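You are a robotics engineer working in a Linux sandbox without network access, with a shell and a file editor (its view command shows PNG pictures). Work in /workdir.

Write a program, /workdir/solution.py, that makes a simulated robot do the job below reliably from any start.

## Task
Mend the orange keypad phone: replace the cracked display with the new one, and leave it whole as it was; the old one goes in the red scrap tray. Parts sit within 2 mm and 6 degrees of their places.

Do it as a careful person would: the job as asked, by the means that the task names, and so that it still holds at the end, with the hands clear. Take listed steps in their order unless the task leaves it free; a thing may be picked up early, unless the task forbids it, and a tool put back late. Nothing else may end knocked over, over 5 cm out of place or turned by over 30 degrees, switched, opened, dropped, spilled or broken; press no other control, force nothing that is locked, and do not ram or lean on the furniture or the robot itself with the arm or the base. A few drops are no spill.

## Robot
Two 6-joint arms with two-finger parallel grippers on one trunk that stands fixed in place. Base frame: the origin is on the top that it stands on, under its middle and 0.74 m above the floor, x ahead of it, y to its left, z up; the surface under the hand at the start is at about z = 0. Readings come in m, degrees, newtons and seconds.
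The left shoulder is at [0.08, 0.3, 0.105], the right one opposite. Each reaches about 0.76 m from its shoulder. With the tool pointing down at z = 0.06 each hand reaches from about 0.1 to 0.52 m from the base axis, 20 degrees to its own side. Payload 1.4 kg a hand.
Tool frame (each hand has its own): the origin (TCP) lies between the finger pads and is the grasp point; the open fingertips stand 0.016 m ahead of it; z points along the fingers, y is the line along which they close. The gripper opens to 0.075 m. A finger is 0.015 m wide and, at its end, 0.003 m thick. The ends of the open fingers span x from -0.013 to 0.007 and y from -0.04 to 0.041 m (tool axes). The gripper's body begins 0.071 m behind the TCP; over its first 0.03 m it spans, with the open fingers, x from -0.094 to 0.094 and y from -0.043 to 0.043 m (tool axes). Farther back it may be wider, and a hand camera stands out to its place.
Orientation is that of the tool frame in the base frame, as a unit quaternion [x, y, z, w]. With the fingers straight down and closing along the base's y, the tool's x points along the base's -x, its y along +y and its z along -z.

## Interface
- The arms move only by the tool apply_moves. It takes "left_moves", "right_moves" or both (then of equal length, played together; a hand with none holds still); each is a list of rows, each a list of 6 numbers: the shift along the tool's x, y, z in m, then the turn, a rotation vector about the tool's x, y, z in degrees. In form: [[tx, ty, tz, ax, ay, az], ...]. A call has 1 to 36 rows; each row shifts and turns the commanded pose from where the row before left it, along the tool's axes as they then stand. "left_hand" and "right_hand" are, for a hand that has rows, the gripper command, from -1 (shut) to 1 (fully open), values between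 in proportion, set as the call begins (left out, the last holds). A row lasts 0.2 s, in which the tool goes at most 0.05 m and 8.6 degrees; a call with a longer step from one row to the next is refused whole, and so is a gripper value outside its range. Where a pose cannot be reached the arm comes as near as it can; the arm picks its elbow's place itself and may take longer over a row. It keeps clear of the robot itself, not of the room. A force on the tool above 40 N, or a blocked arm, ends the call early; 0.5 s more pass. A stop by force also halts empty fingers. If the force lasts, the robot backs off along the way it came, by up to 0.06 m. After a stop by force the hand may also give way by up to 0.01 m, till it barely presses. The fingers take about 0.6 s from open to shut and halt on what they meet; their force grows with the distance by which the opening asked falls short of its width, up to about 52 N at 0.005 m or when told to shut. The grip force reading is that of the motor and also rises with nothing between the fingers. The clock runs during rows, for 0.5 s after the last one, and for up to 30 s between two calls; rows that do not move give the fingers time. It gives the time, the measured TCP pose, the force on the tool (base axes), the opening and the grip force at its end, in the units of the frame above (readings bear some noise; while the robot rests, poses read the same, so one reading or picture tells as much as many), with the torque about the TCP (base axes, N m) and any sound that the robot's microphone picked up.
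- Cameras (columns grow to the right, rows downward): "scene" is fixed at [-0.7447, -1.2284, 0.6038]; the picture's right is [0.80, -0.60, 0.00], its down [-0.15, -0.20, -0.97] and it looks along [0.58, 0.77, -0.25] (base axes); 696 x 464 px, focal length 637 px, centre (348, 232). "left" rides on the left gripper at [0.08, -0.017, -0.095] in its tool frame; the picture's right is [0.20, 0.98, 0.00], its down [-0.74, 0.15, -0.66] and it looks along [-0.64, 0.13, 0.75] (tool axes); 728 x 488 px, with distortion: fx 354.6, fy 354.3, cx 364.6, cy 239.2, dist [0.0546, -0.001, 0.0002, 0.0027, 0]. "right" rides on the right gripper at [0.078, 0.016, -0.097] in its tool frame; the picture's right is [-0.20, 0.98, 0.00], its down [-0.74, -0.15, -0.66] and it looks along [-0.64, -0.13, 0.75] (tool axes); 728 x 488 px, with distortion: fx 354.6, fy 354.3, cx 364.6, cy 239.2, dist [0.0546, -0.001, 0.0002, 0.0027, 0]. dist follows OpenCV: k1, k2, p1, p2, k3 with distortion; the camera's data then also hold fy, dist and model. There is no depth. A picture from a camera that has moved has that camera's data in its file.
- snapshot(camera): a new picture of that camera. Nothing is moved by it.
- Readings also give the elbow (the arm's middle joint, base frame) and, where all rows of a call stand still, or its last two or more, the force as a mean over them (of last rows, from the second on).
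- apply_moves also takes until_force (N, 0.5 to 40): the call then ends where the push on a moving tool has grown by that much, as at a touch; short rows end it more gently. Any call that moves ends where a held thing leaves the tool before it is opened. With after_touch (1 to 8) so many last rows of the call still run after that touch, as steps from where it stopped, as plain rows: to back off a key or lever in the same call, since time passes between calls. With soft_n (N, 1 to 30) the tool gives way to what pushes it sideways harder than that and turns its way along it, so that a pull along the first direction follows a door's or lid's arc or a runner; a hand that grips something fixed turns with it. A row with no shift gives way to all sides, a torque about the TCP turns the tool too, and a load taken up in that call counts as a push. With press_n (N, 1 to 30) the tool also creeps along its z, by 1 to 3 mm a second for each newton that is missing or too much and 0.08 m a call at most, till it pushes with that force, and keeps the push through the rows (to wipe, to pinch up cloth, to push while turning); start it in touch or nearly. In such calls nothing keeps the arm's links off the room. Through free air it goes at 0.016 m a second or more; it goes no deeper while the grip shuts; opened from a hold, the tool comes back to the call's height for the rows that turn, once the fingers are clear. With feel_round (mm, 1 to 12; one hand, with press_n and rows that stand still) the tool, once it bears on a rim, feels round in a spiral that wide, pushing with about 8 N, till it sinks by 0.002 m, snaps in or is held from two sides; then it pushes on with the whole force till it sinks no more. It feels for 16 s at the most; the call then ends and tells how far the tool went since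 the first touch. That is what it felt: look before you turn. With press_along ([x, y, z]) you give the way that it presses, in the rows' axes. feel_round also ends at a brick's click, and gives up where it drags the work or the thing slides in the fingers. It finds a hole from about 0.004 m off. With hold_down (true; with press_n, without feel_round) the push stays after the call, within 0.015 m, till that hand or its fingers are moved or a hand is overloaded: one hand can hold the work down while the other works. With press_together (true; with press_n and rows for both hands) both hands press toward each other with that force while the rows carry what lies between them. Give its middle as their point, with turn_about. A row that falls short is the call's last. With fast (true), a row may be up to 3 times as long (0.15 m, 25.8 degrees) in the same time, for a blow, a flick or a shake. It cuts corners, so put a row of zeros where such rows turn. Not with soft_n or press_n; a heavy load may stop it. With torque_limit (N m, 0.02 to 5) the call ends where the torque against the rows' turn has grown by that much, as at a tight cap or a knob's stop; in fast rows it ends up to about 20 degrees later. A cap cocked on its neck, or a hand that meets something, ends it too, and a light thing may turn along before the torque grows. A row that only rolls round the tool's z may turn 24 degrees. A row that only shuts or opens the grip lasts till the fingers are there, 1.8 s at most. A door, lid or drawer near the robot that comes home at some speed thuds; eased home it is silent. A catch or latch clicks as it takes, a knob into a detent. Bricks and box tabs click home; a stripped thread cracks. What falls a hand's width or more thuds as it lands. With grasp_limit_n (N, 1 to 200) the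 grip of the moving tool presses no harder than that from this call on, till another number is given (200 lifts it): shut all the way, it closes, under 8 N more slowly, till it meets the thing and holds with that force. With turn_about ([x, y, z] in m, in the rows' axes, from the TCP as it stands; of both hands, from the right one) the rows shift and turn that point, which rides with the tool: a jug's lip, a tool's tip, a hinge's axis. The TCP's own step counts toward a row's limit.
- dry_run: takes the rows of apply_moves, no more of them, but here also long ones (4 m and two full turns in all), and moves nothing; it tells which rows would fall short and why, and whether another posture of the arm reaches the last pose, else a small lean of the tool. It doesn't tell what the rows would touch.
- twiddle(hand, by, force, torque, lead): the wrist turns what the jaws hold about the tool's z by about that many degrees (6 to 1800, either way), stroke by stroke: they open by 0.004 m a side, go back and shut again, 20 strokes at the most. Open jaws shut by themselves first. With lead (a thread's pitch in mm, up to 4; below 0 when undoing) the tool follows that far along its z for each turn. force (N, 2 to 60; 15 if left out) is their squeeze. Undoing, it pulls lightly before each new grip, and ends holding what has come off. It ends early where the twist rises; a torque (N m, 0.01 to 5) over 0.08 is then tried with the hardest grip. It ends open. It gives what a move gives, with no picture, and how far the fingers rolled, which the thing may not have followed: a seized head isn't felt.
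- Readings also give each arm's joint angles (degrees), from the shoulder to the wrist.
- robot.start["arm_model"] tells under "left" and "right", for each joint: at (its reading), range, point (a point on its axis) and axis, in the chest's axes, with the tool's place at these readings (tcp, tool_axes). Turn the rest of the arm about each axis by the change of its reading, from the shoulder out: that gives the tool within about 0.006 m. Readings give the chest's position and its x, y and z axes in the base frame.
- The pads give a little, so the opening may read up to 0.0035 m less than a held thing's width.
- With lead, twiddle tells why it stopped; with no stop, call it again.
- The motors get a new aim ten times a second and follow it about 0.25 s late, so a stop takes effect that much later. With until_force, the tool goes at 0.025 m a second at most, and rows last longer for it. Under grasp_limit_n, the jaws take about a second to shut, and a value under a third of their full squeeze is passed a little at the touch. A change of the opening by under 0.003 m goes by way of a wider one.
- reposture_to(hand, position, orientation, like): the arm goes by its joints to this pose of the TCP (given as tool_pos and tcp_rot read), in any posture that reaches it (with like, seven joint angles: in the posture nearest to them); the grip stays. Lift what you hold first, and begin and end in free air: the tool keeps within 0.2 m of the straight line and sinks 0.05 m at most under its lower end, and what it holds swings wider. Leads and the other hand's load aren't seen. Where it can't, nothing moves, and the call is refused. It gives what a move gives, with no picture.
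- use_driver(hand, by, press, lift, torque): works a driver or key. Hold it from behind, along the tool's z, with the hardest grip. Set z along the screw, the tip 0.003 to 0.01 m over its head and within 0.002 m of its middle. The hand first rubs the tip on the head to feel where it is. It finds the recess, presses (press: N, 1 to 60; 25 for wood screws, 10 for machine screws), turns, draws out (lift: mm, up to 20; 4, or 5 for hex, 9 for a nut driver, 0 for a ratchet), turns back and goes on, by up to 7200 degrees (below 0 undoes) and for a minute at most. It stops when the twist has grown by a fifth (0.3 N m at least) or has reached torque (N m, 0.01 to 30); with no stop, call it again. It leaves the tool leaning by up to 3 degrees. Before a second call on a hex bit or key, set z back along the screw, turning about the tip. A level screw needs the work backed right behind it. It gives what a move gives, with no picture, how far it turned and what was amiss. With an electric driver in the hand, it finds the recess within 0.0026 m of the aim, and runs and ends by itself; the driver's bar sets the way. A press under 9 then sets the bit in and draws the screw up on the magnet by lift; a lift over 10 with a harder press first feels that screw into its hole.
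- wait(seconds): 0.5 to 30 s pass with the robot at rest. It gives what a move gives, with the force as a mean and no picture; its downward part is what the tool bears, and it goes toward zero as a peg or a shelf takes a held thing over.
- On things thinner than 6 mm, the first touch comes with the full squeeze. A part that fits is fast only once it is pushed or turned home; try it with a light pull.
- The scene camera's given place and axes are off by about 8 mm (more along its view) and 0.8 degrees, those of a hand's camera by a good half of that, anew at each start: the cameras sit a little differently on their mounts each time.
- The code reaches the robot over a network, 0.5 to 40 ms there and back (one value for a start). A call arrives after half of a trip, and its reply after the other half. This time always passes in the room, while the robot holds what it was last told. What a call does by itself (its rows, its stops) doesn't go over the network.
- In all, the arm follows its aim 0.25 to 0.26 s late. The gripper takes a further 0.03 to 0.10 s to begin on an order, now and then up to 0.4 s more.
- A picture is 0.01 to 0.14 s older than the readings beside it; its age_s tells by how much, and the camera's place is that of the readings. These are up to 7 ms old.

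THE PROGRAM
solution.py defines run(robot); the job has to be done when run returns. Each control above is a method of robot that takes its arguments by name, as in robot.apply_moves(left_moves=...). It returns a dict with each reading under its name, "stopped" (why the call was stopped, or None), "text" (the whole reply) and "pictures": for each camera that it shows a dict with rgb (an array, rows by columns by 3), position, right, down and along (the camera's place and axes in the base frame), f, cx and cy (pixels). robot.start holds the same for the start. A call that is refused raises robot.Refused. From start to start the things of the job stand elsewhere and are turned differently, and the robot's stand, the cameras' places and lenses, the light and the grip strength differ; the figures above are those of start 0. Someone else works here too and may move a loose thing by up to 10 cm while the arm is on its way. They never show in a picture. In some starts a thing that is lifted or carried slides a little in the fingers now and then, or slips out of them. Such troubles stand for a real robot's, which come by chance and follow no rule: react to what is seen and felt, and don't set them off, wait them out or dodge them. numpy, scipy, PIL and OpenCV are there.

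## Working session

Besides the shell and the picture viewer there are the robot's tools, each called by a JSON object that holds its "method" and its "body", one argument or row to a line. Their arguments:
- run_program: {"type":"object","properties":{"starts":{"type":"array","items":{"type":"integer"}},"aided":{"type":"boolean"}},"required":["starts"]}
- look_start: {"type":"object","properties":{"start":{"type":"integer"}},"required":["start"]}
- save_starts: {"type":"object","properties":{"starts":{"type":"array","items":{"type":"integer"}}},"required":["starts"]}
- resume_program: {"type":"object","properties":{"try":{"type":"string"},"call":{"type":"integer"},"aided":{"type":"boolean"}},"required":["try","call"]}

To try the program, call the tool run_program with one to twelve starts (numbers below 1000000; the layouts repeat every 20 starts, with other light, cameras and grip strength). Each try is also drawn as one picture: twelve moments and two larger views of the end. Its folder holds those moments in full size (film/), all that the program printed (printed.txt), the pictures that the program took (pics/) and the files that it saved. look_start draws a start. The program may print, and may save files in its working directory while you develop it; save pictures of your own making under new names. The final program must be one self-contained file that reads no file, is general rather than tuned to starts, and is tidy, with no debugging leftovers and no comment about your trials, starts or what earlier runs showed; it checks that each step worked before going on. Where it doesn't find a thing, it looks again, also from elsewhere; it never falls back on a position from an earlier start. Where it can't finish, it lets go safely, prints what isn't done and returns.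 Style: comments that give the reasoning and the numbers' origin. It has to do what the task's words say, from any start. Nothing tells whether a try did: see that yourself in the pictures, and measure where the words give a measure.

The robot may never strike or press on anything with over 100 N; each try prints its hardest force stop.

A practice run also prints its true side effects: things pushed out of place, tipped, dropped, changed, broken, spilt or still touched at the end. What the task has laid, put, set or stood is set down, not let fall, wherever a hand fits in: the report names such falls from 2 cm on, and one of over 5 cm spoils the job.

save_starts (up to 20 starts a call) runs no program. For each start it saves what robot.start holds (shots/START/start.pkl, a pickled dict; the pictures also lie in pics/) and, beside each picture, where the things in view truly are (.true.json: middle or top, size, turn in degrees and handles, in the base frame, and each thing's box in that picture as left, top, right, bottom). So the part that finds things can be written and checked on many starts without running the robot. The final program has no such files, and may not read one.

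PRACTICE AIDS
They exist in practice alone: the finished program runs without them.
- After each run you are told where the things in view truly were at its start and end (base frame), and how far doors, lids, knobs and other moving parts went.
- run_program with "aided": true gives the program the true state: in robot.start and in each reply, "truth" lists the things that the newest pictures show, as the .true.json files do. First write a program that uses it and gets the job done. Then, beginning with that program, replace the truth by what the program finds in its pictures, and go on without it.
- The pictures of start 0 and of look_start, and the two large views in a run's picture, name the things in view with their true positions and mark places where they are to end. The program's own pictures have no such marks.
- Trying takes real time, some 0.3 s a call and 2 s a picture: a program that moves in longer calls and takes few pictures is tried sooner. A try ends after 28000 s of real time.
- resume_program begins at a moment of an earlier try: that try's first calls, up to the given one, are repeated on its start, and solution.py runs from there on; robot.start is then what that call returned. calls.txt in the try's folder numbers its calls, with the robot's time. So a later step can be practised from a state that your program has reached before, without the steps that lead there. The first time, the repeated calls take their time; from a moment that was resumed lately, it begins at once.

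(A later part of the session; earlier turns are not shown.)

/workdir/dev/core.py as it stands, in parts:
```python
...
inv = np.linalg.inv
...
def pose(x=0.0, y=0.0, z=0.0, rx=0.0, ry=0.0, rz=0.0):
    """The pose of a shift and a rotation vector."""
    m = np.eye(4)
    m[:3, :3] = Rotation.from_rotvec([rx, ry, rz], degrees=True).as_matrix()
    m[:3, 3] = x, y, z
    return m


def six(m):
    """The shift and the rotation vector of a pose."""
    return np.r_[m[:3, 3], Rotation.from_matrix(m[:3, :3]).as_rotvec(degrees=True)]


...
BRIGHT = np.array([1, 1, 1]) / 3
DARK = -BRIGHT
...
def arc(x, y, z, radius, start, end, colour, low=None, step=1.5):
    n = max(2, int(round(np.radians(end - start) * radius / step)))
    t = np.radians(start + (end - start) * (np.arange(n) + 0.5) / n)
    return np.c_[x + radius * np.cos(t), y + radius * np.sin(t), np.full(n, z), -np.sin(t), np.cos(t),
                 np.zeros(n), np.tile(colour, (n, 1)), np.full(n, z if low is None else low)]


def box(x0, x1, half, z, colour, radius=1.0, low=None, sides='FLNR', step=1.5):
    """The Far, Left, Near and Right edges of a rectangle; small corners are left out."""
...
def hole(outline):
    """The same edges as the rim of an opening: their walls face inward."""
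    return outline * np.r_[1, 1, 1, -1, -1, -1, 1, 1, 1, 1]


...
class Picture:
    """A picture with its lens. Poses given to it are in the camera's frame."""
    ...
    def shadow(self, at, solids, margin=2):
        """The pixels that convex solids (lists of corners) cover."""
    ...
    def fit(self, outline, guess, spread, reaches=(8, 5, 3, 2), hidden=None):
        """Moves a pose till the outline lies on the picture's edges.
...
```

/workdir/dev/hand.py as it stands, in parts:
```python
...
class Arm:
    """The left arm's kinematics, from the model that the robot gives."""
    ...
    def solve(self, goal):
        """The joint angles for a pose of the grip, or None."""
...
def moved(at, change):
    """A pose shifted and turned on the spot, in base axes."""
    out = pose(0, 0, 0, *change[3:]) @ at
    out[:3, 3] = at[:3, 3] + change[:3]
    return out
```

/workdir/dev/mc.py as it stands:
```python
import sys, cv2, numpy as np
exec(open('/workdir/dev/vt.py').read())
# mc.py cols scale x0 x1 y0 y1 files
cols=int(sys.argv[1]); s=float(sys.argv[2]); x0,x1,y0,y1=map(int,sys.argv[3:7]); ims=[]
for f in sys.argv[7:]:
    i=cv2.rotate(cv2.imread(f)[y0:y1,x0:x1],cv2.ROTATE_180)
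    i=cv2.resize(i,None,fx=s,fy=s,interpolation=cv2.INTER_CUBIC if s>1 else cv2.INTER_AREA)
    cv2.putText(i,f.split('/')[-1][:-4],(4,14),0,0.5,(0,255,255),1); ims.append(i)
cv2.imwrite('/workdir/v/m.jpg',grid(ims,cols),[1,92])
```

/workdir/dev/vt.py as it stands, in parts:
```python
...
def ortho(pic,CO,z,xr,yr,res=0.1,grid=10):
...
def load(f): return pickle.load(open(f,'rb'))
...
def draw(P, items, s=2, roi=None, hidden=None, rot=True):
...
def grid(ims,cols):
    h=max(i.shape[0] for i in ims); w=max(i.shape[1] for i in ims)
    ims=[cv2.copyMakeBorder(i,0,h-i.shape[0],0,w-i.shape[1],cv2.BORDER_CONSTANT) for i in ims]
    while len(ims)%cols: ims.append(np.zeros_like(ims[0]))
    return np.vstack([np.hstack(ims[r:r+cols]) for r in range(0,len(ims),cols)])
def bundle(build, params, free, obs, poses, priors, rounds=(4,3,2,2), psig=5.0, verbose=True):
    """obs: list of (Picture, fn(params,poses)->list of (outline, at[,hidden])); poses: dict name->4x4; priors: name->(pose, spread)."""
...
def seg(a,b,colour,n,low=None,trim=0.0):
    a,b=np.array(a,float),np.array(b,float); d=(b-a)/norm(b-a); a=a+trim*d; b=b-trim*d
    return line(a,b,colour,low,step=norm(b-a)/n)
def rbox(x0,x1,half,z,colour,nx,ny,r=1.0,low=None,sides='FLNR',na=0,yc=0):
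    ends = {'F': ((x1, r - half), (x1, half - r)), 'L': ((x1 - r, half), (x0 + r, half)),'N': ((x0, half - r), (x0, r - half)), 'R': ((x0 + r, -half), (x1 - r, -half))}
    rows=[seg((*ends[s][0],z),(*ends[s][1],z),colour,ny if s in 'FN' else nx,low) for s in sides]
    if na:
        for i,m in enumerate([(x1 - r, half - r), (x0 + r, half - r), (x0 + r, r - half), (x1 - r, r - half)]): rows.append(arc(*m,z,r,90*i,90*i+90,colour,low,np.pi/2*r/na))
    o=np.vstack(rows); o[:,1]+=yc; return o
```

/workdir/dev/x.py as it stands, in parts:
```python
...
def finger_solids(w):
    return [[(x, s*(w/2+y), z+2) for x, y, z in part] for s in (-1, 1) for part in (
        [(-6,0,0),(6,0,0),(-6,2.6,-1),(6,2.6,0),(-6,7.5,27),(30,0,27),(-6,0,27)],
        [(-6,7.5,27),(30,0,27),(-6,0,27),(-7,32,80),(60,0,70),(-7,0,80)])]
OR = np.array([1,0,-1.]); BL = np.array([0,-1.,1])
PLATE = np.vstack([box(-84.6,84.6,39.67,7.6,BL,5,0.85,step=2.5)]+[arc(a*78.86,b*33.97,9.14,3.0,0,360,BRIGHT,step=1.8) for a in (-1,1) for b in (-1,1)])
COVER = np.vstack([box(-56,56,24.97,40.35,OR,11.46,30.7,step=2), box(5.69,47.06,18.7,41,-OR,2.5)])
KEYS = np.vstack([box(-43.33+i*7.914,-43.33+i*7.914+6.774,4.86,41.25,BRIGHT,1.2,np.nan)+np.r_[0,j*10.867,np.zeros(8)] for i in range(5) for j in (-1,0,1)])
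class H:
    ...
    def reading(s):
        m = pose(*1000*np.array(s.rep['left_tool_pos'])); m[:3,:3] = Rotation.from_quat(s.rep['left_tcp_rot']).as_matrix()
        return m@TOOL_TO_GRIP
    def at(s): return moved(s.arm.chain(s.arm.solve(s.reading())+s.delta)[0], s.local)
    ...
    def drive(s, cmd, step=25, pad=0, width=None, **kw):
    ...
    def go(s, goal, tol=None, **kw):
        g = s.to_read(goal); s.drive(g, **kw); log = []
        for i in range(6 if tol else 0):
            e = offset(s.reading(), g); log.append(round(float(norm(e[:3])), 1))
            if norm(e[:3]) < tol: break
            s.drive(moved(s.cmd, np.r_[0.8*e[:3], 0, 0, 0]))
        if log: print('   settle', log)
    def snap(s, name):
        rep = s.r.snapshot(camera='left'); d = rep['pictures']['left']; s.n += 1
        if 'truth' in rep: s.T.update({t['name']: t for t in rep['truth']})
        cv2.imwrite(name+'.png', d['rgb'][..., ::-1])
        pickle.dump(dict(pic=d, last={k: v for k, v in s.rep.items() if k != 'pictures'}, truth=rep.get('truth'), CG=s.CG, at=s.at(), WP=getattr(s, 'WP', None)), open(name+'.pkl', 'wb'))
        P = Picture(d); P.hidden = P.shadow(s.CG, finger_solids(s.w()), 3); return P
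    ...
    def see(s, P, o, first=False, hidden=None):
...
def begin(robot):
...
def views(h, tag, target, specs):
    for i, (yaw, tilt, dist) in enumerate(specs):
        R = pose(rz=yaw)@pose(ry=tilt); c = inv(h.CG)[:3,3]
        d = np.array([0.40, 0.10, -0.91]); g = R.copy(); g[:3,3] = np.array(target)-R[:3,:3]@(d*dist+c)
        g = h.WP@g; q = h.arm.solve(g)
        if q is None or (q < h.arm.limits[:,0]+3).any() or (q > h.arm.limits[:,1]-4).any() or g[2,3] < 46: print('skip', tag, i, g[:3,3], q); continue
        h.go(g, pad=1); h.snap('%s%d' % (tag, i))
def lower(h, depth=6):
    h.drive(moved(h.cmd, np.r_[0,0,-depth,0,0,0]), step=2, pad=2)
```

{"method": "run_program", "body": {
  "starts": [2],
  "aided": true
}}

```text
start 2: the program ran to its end; ended at 140 s after 133 calls; force stops 0; side effects: none; picture: runs/008_start2/film.png
truly, at the start (base frame, m): new display middle [0.165, 0.096, 0.016], turned -107.0 degrees; white key mat middle [0.234, 0.188, 0.038], turned -90.0 degrees; green keypad phone body middle [0.258, 0.188, 0.031], turned -90.0 degrees; orange front cover middle [0.258, 0.188, 0.036], turned -90.0 degrees; cracked display middle [0.282, 0.188, 0.036], turned -90.0 degrees; scrap tray top [0.328, 0.038, 0.004], turned -90.0 degrees; phone rebuild leaflet middle [0.527, -0.352, 0.133], turned -90.0 degrees; keypad phone leaflet middle [0.538, 0.23, 0.133], turned -90.0 degrees; stripped grey chassis middle [0.273, -0.352, 0.027], turned -90.0 degrees; beige parts board middle [0.258, 0.348, 0.007], turned -90.0 degrees; teal logic board middle [0.313, -0.141, 0.016], turned -90.0 degrees; white parts board middle [0.273, -0.187, 0.007], turned -90.0 degrees; square camera module middle [0.259, -0.179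, 0.018], turned -90.0 degrees; blue earphone socket middle [0.259, -0.131, 0.017], turned -90.0 degrees; green port board middle [0.213, -0.145, 0.016], turned -90.0 degrees; grey parts board middle [0.273, -0.517, 0.009], turned -90.0 degrees
truly, at the end (base frame, m): new display middle [0.165, 0.096, 0.016], turned -107.0 degrees; white key mat middle [0.222, 0.306, 0.018], turned -90.0 degrees; green keypad phone body middle [0.258, 0.188, 0.031], turned -90.0 degrees; steel display retainer middle [0.289, 0.308, 0.009], turned -90.0 degrees; orange front cover middle [0.256, 0.384, 0.011], turned -90.0 degrees; cracked display middle [0.331, 0.04, 0.006], turned -90.0 degrees; scrap tray top [0.328, 0.038, 0.004], turned -90.0 degrees; phone rebuild leaflet middle [0.527, -0.352, 0.133], turned -90.0 degrees; red scrap tray middle [0.328, 0.038, 0.01], turned -90.0 degrees; black spares board middle [0.165, 0.096, 0.007], turned -107.0 degrees; stripped grey chassis middle [0.273, -0.352, 0.027], turned -90.0 degrees; round gold buzzer motor middle [0.259, -0.227, 0.016], turned -90.0 degrees; teal logic board middle [0.313, -0.141, 0.016], turned -90.0 degrees; beige parts board middle [0.258, 0.348, 0.007], turned -90.0 degrees; white parts board middle [0.273, -0.187, 0.007], turned -90.0 degrees; square camera module middle [0.259, -0.179, 0.018], turned -90.0 degrees
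[0.2, -0.3, 0.1] w 34.8 55.8
  up PG [-24.47   0.33  35.27   0.02   0.27   0.25] lag [ 0.5  -1.6   1.94] F [-0.2, 0.8, -1.4] w 34.8 56.6
  up PG [-24.02   0.04  37.88   0.02   0.27   0.14] lag [ 0.   -1.3   1.84] F [-1.4, 1.0, -0.9] w 34.8 56.0
  up PG [-24.51  -0.24  40.65   0.12   0.39   0.14] lag [ 0.43 -1.04  1.54] F [0.2, 0.2, -0.8] w 34.8 55.9
  up PG [-25.12   0.29  42.14   0.12   0.39   0.25] lag [ 1.03 -1.53  2.54] F [-0.4, 0.3, -0.1] w 34.8 55.6
m down PG [-34.09 119.62  13.82   0.1    0.09   0.03] lag [-0.85 -0.6  -2.83] F [0.2, -0.6, 2.0] w 34.8 56.2
     T white key mat [0.222, 0.306, 0.018] -90.0 0 [0.014, 0.021]
   see 0.86 97 PG [23.74  0.59 46.71  0.21  0.38 -0.49] miss [-0.76 -0.   -0.1   0.12 -0.04 -0.28]
   settle [0.8, 0.8, 0.8, 0.9, 1.0, 0.8]
r at PG [23.35 -0.16 34.62  0.07 -0.07 -0.02] lag [ 0.86 -1.2   0.47] F [-1.6, 0.7, -0.2] w 51.6 0.0
r shut PG [23.43 -0.22 34.63  0.19  0.28 -0.03] lag [ 0.76 -1.13  0.35] F [-2.5, 0.4, 0.4] w 38.9 56.1
   ! None [('heard', 'pop')]
  up PG [23.32  0.1  35.93  0.19  0.27 -0.03] lag [ 0.86 -1.43  1.55] F [-1.9, -0.6, 0.4] w 38.9 56.3
  up PG [23.83 -0.61 38.72  0.19  0.39 -0.03] lag [ 0.29 -0.73  1.25] F [-0.8, 0.0, -0.8] w 38.9 55.4
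  up PG [24.24 -0.29 41.65  0.08  0.27 -0.03] lag [-0.15 -0.99  0.85] F [2.1, -1.1, 0.8] w 38.9 55.9
  up PG [23.14  0.07 42.68  0.31  0.5  -0.03] lag [ 0.92 -1.36  2.24] F [0.5, 0.5, -0.8] w 38.9 56.0
r down PG [ 34.76 120.52   8.62  -0.03   0.04   0.32] lag [ 0.32 -1.4  -0.65] F [1.2, -0.3, 0.2] w 38.9 55.8
     T steel display retainer [0.289, 0.308, 0.009] -90.0 0 [0.006, 0.011]
   see 0.87 94 PG [24.6  -0.57 47.52  0.27  0.24 -0.25] miss [-0.04 -0.13 -0.04 -0.03 -0.03 -0.11]
   settle [1.6, 0.4]
d at PG [23.79 -0.27 34.68  0.15 -0.1  -0.02] lag [-0.3   0.56 -0.83] F [0.4, -0.4, 0.9] w 45.8 0.2
d shut PG [23.89 -0.48 34.68  0.15 -0.1  -0.02] lag [-0.4   0.76 -0.83] F [0.0, -0.4, 0.3] w 32.6 55.6
  up PG [23.35 -0.26 34.75  0.15  0.02 -0.02] lag [0.13 0.56 1.56] F [0.6, 0.7, 0.3] w 32.6 55.8
  up PG [23.72 -0.56 37.16  0.15  0.02 -0.02] lag [-0.27  0.86  1.66] F [-0.3, -0.2, -0.4] w 32.6 55.6
  up PG [23.32 -0.1  39.19  0.27  0.25 -0.02] lag [0.09 0.43 2.05] F [0.2, -0.5, -0.8] w 32.6 56.4
  up PG [22.69  0.01 41.49  0.27  0.25 -0.02] lag [0.69 0.33 2.25] F [1.0, 0.4, -0.9] w 32.6 55.9
d down PG [  70.61 -150.36    6.71    0.01   -0.11   -0.02] lag [-0.6   0.33 -4.68] F [0.5, -1.4, 2.5] w 32.6 56.4
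     T cracked display [0.331, 0.04, 0.006] -90.0 0 [0.004, 0.008]
```

```bash
cd /workdir; R=$(ls -d runs/* | tail -1); grep -v -E "settle|see" $R/printed.txt | head -n 28 | cut -c1-150; python3 dev/mc.py 3 1.6 170 570 0 270 $R/r1.png $R/r3.png $R/d1.png $R/d3.png $R/e1.png $R/e3.png $R/m_up.png $R/r_up.png $R/d_up.png
```

```text
calib 0.9117647058823529
delta [ 0.23 -0.68 -0.21 -3.25  0.78 -0.22]
c at PG [ 0.78  0.5  31.69  0.06 -0.02  0.16] lag [ 0.13 -1.    0.21] F [-0.4, 1.2, -0.2] w 61.9 0.0
c shut PG [ 0.71  0.06 31.62  0.05 -0.13  0.16] lag [ 0.2  -0.6   0.31] F [1.1, -1.0, -0.3] w 48.5 55.5
  up PG [ 0.49  0.48 31.79 -0.05 -0.02  0.04] lag [ 0.43 -0.97  2.61] F [-0.8, 0.3, -2.5] w 48.5 55.6
   ! None [('heard', 'pop')]
  up PG [-0.16  0.33 33.5   0.17  0.33  0.16] lag [ 1.03 -0.83  3.3 ] F [-0.4, 0.3, -2.2] w 48.5 56.3
  up PG [ 1.63 -0.7  38.19  0.05  0.1   0.04] lag [-0.83  0.2   1.21] F [0.1, -0.8, 0.0] w 48.5 55.7
  up PG [ 0.56  0.07 40.95  0.16  0.21  0.16] lag [ 0.2  -0.53  0.9 ] F [0.7, 0.0, -0.8] w 48.5 56.2
c down PG [  0.15 196.3    7.18   0.29   0.06  -0.17] lag [-0.12 -1.28 -4.15] F [0.3, -0.3, 3.3] w 48.5 55.4
     T orange front cover [0.256, 0.384, 0.011] -90.0 0 [0.006, 0.016]
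m at PG [-24.04  -0.23  34.91  -0.1    0.16   0.02] lag [ 0.07 -1.08 -0.15] F [0.0, -0.1, -0.4] w 47.5 0.2
m shut PG [-24.02   0.1   34.81  -0.1    0.16   0.25] lag [ 0.07 -1.37 -0.05] F [0.2, -0.3, 0.1] w 34.8 55.8
  up PG [-24.47   0.33  35.27   0.02   0.27   0.25] lag [ 0.5  -1.6   1.94] F [-0.2, 0.8, -1.4] w 34.8 56.6
  up PG [-24.02   0.04  37.88   0.02   0.27   0.14] lag [ 0.   -1.3   1.84] F [-1.4, 1.0, -0.9] w 34.8 56.0
  up PG [-24.51  -0.24  40.65   0.12   0.39   0.14] lag [ 0.43 -1.04  1.54] F [0.2, 0.2, -0.8] w 34.8 55.9
  up PG [-25.12   0.29  42.14   0.12   0.39   0.25] lag [ 1.03 -1.53  2.54] F [-0.4, 0.3, -0.1] w 34.8 55.6
m down PG [-34.09 119.62  13.82   0.1    0.09   0.03] lag [-0.85 -0.6  -2.83] F [0.2, -0.6, 2.0] w 34.8 56.2
     T white key mat [0.222, 0.306, 0.018] -90.0 0 [0.014, 0.021]
r at PG [23.35 -0.16 34.62  0.07 -0.07 -0.02] lag [ 0.86 -1.2   0.47] F [-1.6, 0.7, -0.2] w 51.6 0.0
r shut PG [23.43 -0.22 34.63  0.19  0.28 -0.03] lag [ 0.76 -1.13  0.35] F [-2.5, 0.4, 0.4] w 38.9 56.1
   ! None [('heard', 'pop')]
  up PG [23.32  0.1  35.93  0.19  0.27 -0.03] lag [ 0.86 -1.43  1.55] F [-1.9, -0.6, 0.4] w 38.9 56.3
  up PG [23.83 -0.61 38.72  0.19  0.39 -0.03] lag [ 0.29 -0.73  1.25] F [-0.8, 0.0, -0.8] w 38.9 55.4
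  up PG [24.24 -0.29 41.65  0.08  0.27 -0.03] lag [-0.15 -0.99  0.85] F [2.1, -1.1, 0.8] w 38.9 55.9
  up PG [23.14  0.07 42.68  0.31  0.5  -0.03] lag [ 0.92 -1.36  2.24] F [0.5, 0.5, -0.8] w 38.9 56.0
r down PG [ 34.76 120.52   8.62  -0.03   0.04   0.32] lag [ 0.32 -1.4  -0.65] F [1.2, -0.3, 0.2] w 38.9 55.8
     T steel display retainer [0.289, 0.308, 0.009] -90.0 0 [0.006, 0.011]
```

View /workdir/v/m.jpg

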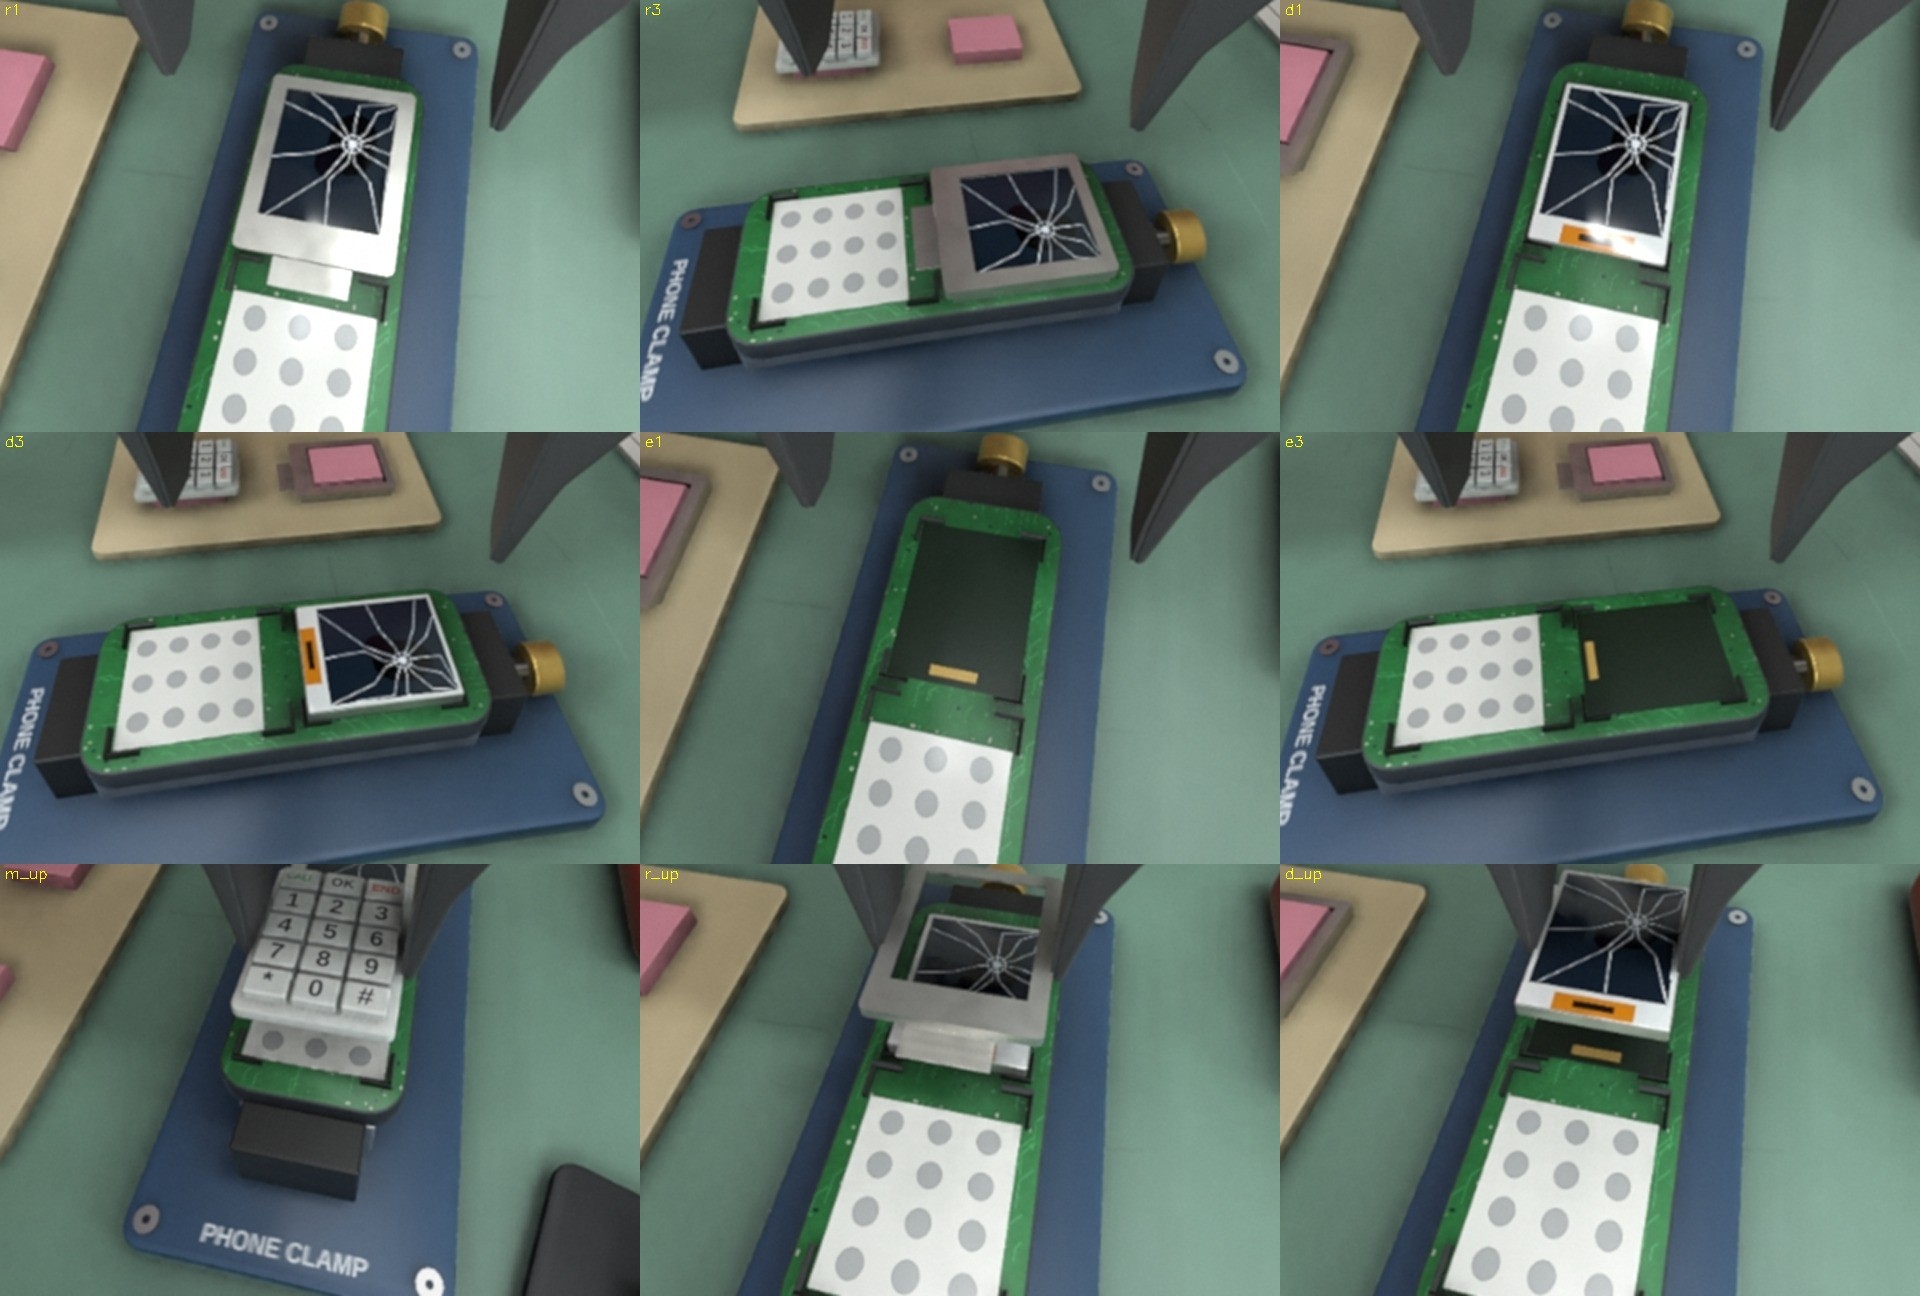

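```bash
cd /workdir
cat > /tmp/t.py <<'EOF'
exec(open('dev/vt.py').read()); exec(open('dev/core.py').read()); exec(open('dev/hand.py').read()); exec(open('dev/x.py').read())
R='runs/008_start2/'
o=[]
for f,z in ((R+'e2',34),(R+'d2',38),(R+'r2',39),('runs/007_start2/m2',37)):
    d=load(f+'.pkl'); CP=d['CG']@inv(d['at'])@d['WP']; P=Picture(d['pic']); P.hidden=P.shadow(d['CG'],finger_solids(75),3)
    CP,sh,n=P.fit(PLATE,CP,(2,2,2,1,1,1),(5,3,2)); print(sh,n)
    o.append(ortho(d['pic'],CP,z,(-70,70),(-28,28),0.15,10))
cv2.imwrite('v/m.jpg',grid(o,2),[1,92])
EOF
python3 /tmp/t.py
```

```text
0.9627906976744186 207
0.9620853080568721 203
0.9514563106796117 196
0.9629629629629629 208
```

View /workdir/v/m.jpg

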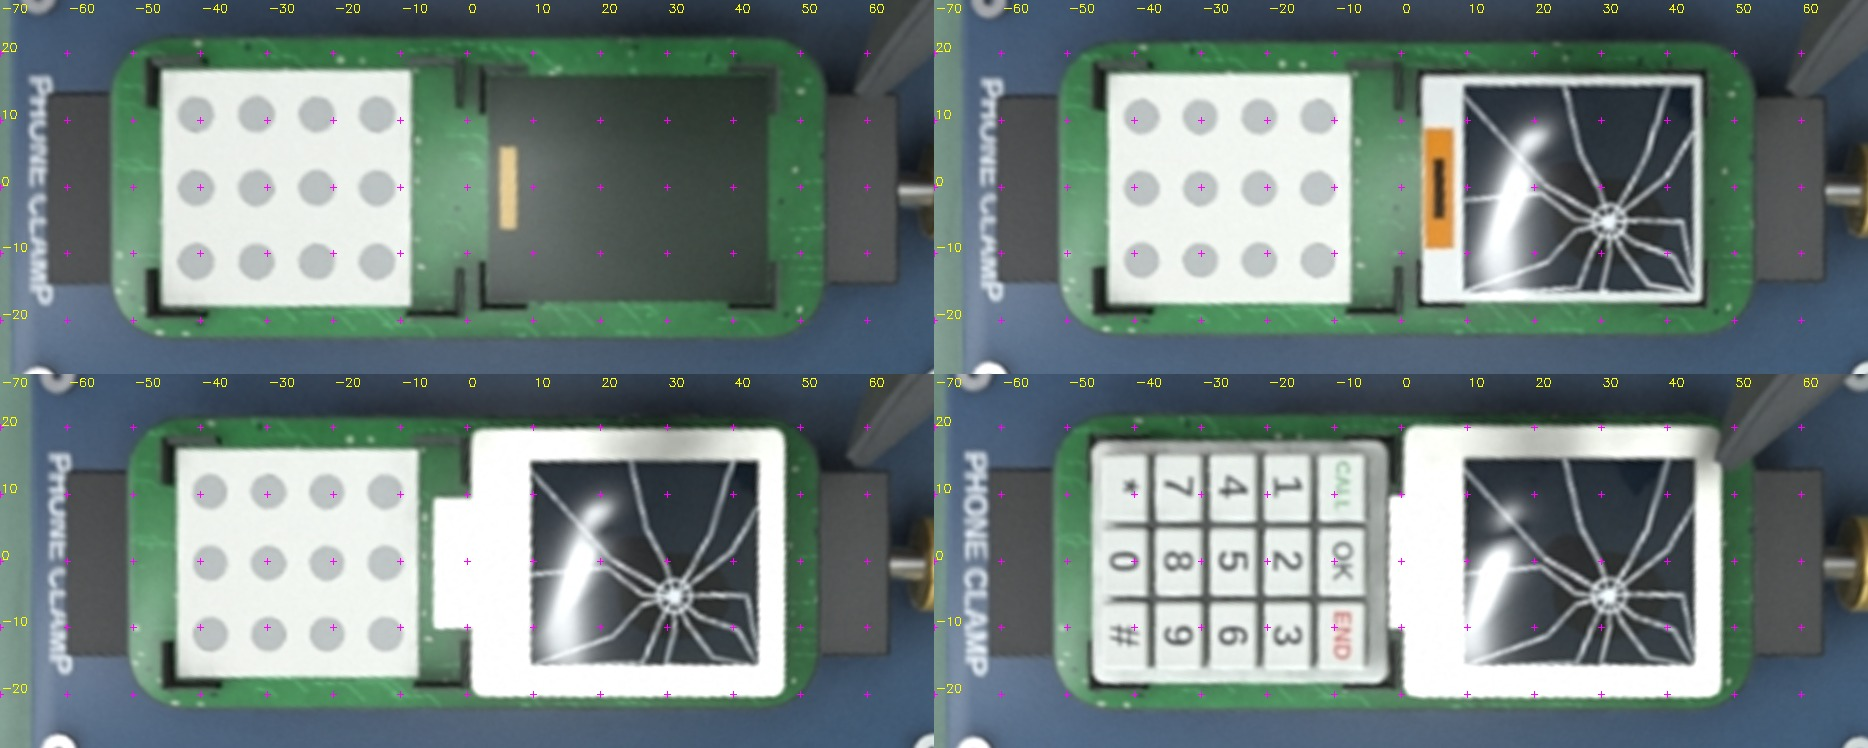

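```bash
cd /workdir; cat > dev/ba_in.py <<'EOF'
exec(open('dev/vt.py').read()); exec(open('dev/core.py').read()); exec(open('dev/hand.py').read()); exec(open('dev/x.py').read())
GR=np.array([-.5,1,-.5])
q=dict(bL=53.5,bW=22.5,br=8,bz=34, s0=-46,s1=-8.5,sw=17.7,sz=34.1, dx=-41,dp=9,dy=11,dr=2.7, e0=3,e1=45,ew=17,ez=34.1,g0=5,g1=7.3,gw=6,
  D0=3,D1=45,Dw=17,Dz=38,Dl=34,G0=9.5,G1=43.7,Gw=15.5,Gz=38,P0=3.5,P1=7.7,Pw=9,Pz=38.3,
  R0=.5,R1=47.5,Rw=20,Rz=39,Rl=34,W0=9.5,W1=43.5,Ww=15.3,Wl=38.3,T0=-5.5,Tw=10,Tz=35,
  M0=-46,M1=-2,Mw=18,Mz=38,Ml=35)
def body(q,st):
    r=[rbox(-q['bL'],q['bL'],q['bW'],q['bz'],GR,40,12,q['br'],na=6)]
    if st in 'edr':
        r.append(rbox(q['s0'],q['s1'],q['sw'],q['sz'],BRIGHT,10,10,8*0+1)[[*range(10),*range(11,17),*range(23,27),*range(33,39)]])
        r+=[arc(q['dx']+i*q['dp'],j*q['dy'],q['sz'],q['dr'],0,360,DARK,None,2*np.pi*q['dr']/8) for i in range(4) for j in (-1,0,1)]
    if st=='e':
        r.append(rbox(q['e0'],q['e1'],q['ew'],q['ez'],-GR,14,10,7.5)); r.append(rbox(q['g0'],q['g1'],q['gw'],q['ez'],BRIGHT,2,6,0.5))
    return np.vstack(r)
def disp(q):
    return np.vstack([rbox(q['D0'],q['D1'],q['Dw'],q['Dz'],BRIGHT,14,10,7,q['Dl']),rbox(q['G0'],q['G1'],q['Gw'],q['Gz'],DARK,20,20,1),rbox(q['P0'],q['P1'],q['Pw'],q['Pz'],OR,3,10,.6)])
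def ret(q,st):
    r=[rbox(q['R0'],q['R1'],q['Rw'],q['Rz'],-GR,24,20,2,q['Rl'],sides='FLR'),hole(rbox(q['W0'],q['W1'],q['Ww'],q['Rz'],BRIGHT,20,20,1,q['Wl']))]
    if st=='r':
        r+=[rbox(q['T0'],0,q['Tw'],q['Tz'],-GR,3,10,1,sides='N'),seg((q['T0']+1,-q['Tw'],q['Tz']),(-1.5,-q['Tw'],q['Tz']),-GR,3),seg((-1.5,q['Tw'],q['Tz']),(q['T0']+1,q['Tw'],q['Tz']),-GR,3)]
        r+=[seg((q['R0'],s*15+3,q['Rz']),(q['R0'],s*15-3,q['Rz']),BRIGHT,4,q['Rl']) for s in (-1,1)]
    return np.vstack(r)
def mat(q): return np.vstack([rbox(q['M0'],q['M1'],q['Mw'],q['Mz'],BRIGHT,20,16,3,q['Ml']),KEYS])
def model(q,st):
    r=[PLATE,body(q,st)]
    if st=='d': r.append(disp(q))
    if st in 'rm': r.append(ret(q,st))
    if st=='m': r.append(mat(q))
    return np.vstack(r)
obs=[];poses={}
for st in 'edrm':
    for f in sorted(glob.glob(('runs/007_start2/' if st=='m' else 'runs/008_start2/')+st+'[0-9].pkl')):
        d=load(f); CP=d['CG']@inv(d['at'])@d['WP']; P=Picture(d['pic']); P.hidden=P.shadow(d['CG'],finger_solids(75),3)
        CP,sh,n=P.fit(PLATE,CP,(2,2,2,1,1,1),(5,3,2)); poses[f]=CP
        obs.append((P,lambda q,ps,f=f,st=st:[(model(q,st),ps[f])]))
q,poses=bundle(None,q,list(q),obs,poses,{},rounds=(3,3,2,2),psig=1.0)
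pickle.dump((q,poses),open('dev/in.pkl','wb'))
cv2.imwrite('v/m.jpg',grid([draw(P,fn(q,poses),2,(200,550,0,250)) for P,fn in [obs[i] for i in (5,10,15,8,13,18)]],3),[1,90])
EOF
time python3 dev/ba_in.py
```

```text
reach 3 n 10797 median 0.13 in 0.96
reach 3 n 10785 median 0.124 in 0.962
reach 2 n 10752 median 0.122 in 0.965
reach 2 n 10752 median 0.123 in 0.965
bL=53.50(0.02) bW=22.47(0.01) br=8.88(0.05) bz=33.98(0.04) s0=-45.65(0.04) s1=-8.40(0.02) sw=17.64(0.02) sz=34.63(0.05) dx=-40.50(0.02) dp=9.00(0.01) dy=11.01(0.01) dr=2.68(0.01) e0=3.12(0.04) e1=44.92(0.05) ew=16.83(0.02) ez=33.80(0.08) g0=4.69(0.05) g1=7.32(0.05) gw=6.20(0.05) D0=3.04(0.05) D1=45.05(0.06) Dw=16.98(0.03) Dz=38.39(0.11) Dl=34.49(0.14) G0=9.41(0.03) G1=43.67(0.04) Gw=15.38(0.02) Gz=38.11(0.08) P0=3.56(0.06) P1=7.66(0.04) Pw=8.85(0.05) Pz=38.10(0.13) R0=0.89(0.05) R1=47.67(0.03) Rw=20.15(0.01) Rz=39.10(0.06) Rl=34.47(0.09) W0=9.52(0.02) W1=43.72(0.04) Ww=15.31(0.02) Wl=38.60(0.08) T0=-6.15(0.03) Tw=10.23(0.04) Tz=34.43(0.13) M0=-46.05(0.03) M1=-2.06(0.05) Mw=18.05(0.02) Mz=38.13(0.10) Ml=34.96(0.12)
real	0m21.712s
user	0m22.271s
sys	0m0.324s
```

View /workdir/v/m.jpg

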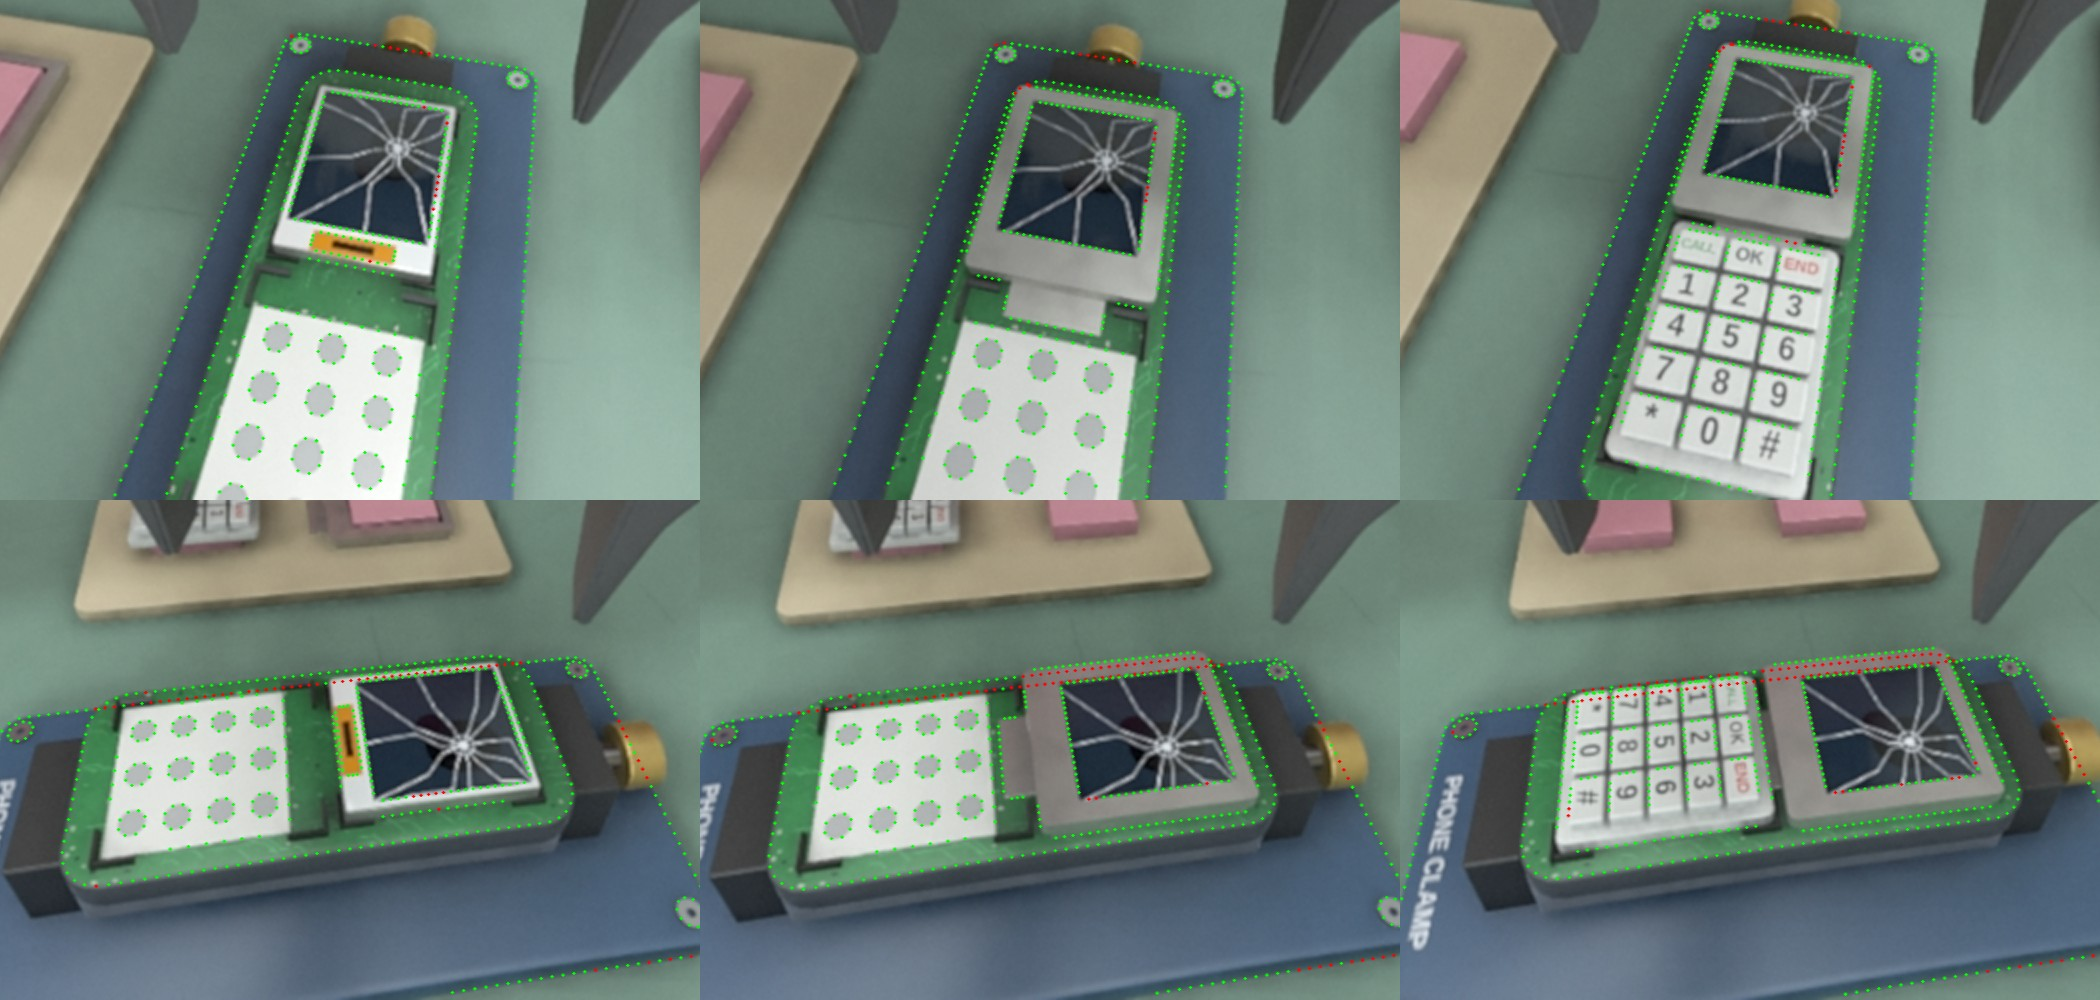

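```bash
cd /workdir
cat >> dev/x.py <<'EOF'
GR = np.array([-.5,1,-.5])
PCB = box(-53.5,53.5,22.47,34,GR,8.9,step=2)
DOMES = np.vstack([arc(-40.5+9*i,11*j,34.63,2.68,0,360,DARK,step=2) for i in range(4) for j in (-1,0,1)])
def cube(x0,x1,hw,z0,z1): return [(x,y,z) for x in (x0,x1) for y in (-hw,hw) for z in (z0,z1)]
EOF
cat > dev/e1.py <<'EOF'
def run(robot):
    h = begin(robot); ALL = np.vstack([PLATE, COVER, KEYS]); W = lambda *a, **k: h.WP@pose(*a, **k)
    log = []; drive = h.drive
    def d2(*a, **k):
        drive(*a, **k); log.append((h.arm.solve(h.cmd), h.arm.solve(h.reading()), np.array(h.rep['left_joint angles'])[Arm.JOINTS], h.rep['left_wrist_force']))
    h.drive = d2
    rng = np.random.default_rng(0); c0 = h.cmd
    for i in range(60): h.drive(moved(c0, np.r_[rng.uniform(-1,1,3)*(3 if i < 40 else 1), rng.uniform(-1,1,3)*(0.7 if i < 40 else 0.2)]), pad=0)
    pickle.dump(log, open('fric.pk', 'wb'))
    def rel(): return six(inv(h.WP)@h.at())
    def test(tag, x, z, w, o, solid, offs, push, up):
        h.go(W(x,0,48), width=w+12, pad=2); h.see(h.snap(tag+'_a'), o)
        h.go(W(x,0,z), tol=0.6); h.drive(h.cmd, width=0, pad=5); g0 = rel(); print(tag, 'grip', g0)
        GP = inv(h.at())@h.WP
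        for k, (dx, dy, rz) in enumerate(offs):
            h.go(W(g0[0],g0[1],g0[2]+up+3), step=3)
            h.go(W(g0[0]+dx,g0[1]+dy,g0[2]+up,rz=rz), tol=0.4); a = rel()-g0; tr = []
            for dz in push:
                h.drive(moved(h.cmd, np.r_[0,0,-dz,0,0,0]), step=1.5, pad=1); b = rel()-g0
                tr.append('%s F%.1f' % (b[[0,1,2,5]].round(1), h.rep['left_wrist_force'][2]))
            print(tag, (dx,dy,rz), 'from', a[[0,1,2,5]].round(1), '->', ' | '.join(tr))
        h.go(W(x,0,55), step=5)
    def lay(tag, x, y, z, w, name, yaw=0):
        h.go(W(x,y,55,rz=yaw)); h.go(W(x,y,z+3,rz=yaw), step=10); h.snap(tag+'_pre'); lower(h)
        h.drive(h.cmd, width=w+10, pad=3); h.go(W(x,y,45,rz=yaw)); h.snap(tag+'_laid'); h.go(W(x,y,60), width=75)
    offs = [(0,0,0),(1,0,0),(-1,0,0),(0,1,0),(2,0,0),(0,-2,0),(0,0,2)]
    test('c', 0, 31.5, 50, ALL, None, offs[:5], (11,3,4,4), 9); lay('c', -15, 213, 6, 50, 'cover')
    test('m', -24, 35.3, 36, np.vstack([PLATE, KEYS]), None, offs, (6,3), 4); lay('m', -35, 119, 14, 36, 'mat')
    test('r', 24, 35, 40, np.vstack([PLATE,PCB,DOMES]), None, offs, (8,3,3), 6); lay('r', 50, 163, 6.5, 40, 'retainer')
    test('d', 24, 35, 34, np.vstack([PLATE,PCB,DOMES]), None, offs, (6,3), 4); lay('d', 70, -150, 5, 34, 'cracked')
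    h.go(W(0,100,70))
    views(h, 'q', (10,165,10), [(0,0,200),(0,15,190),(70,25,200),(70,-10,220)])
EOF
sed -i "s/if log: print('   settle', log)/pass/" dev/x.py
cat dev/core.py dev/hand.py dev/x.py dev/e1.py > solution.py
```

```text
(no output)
```

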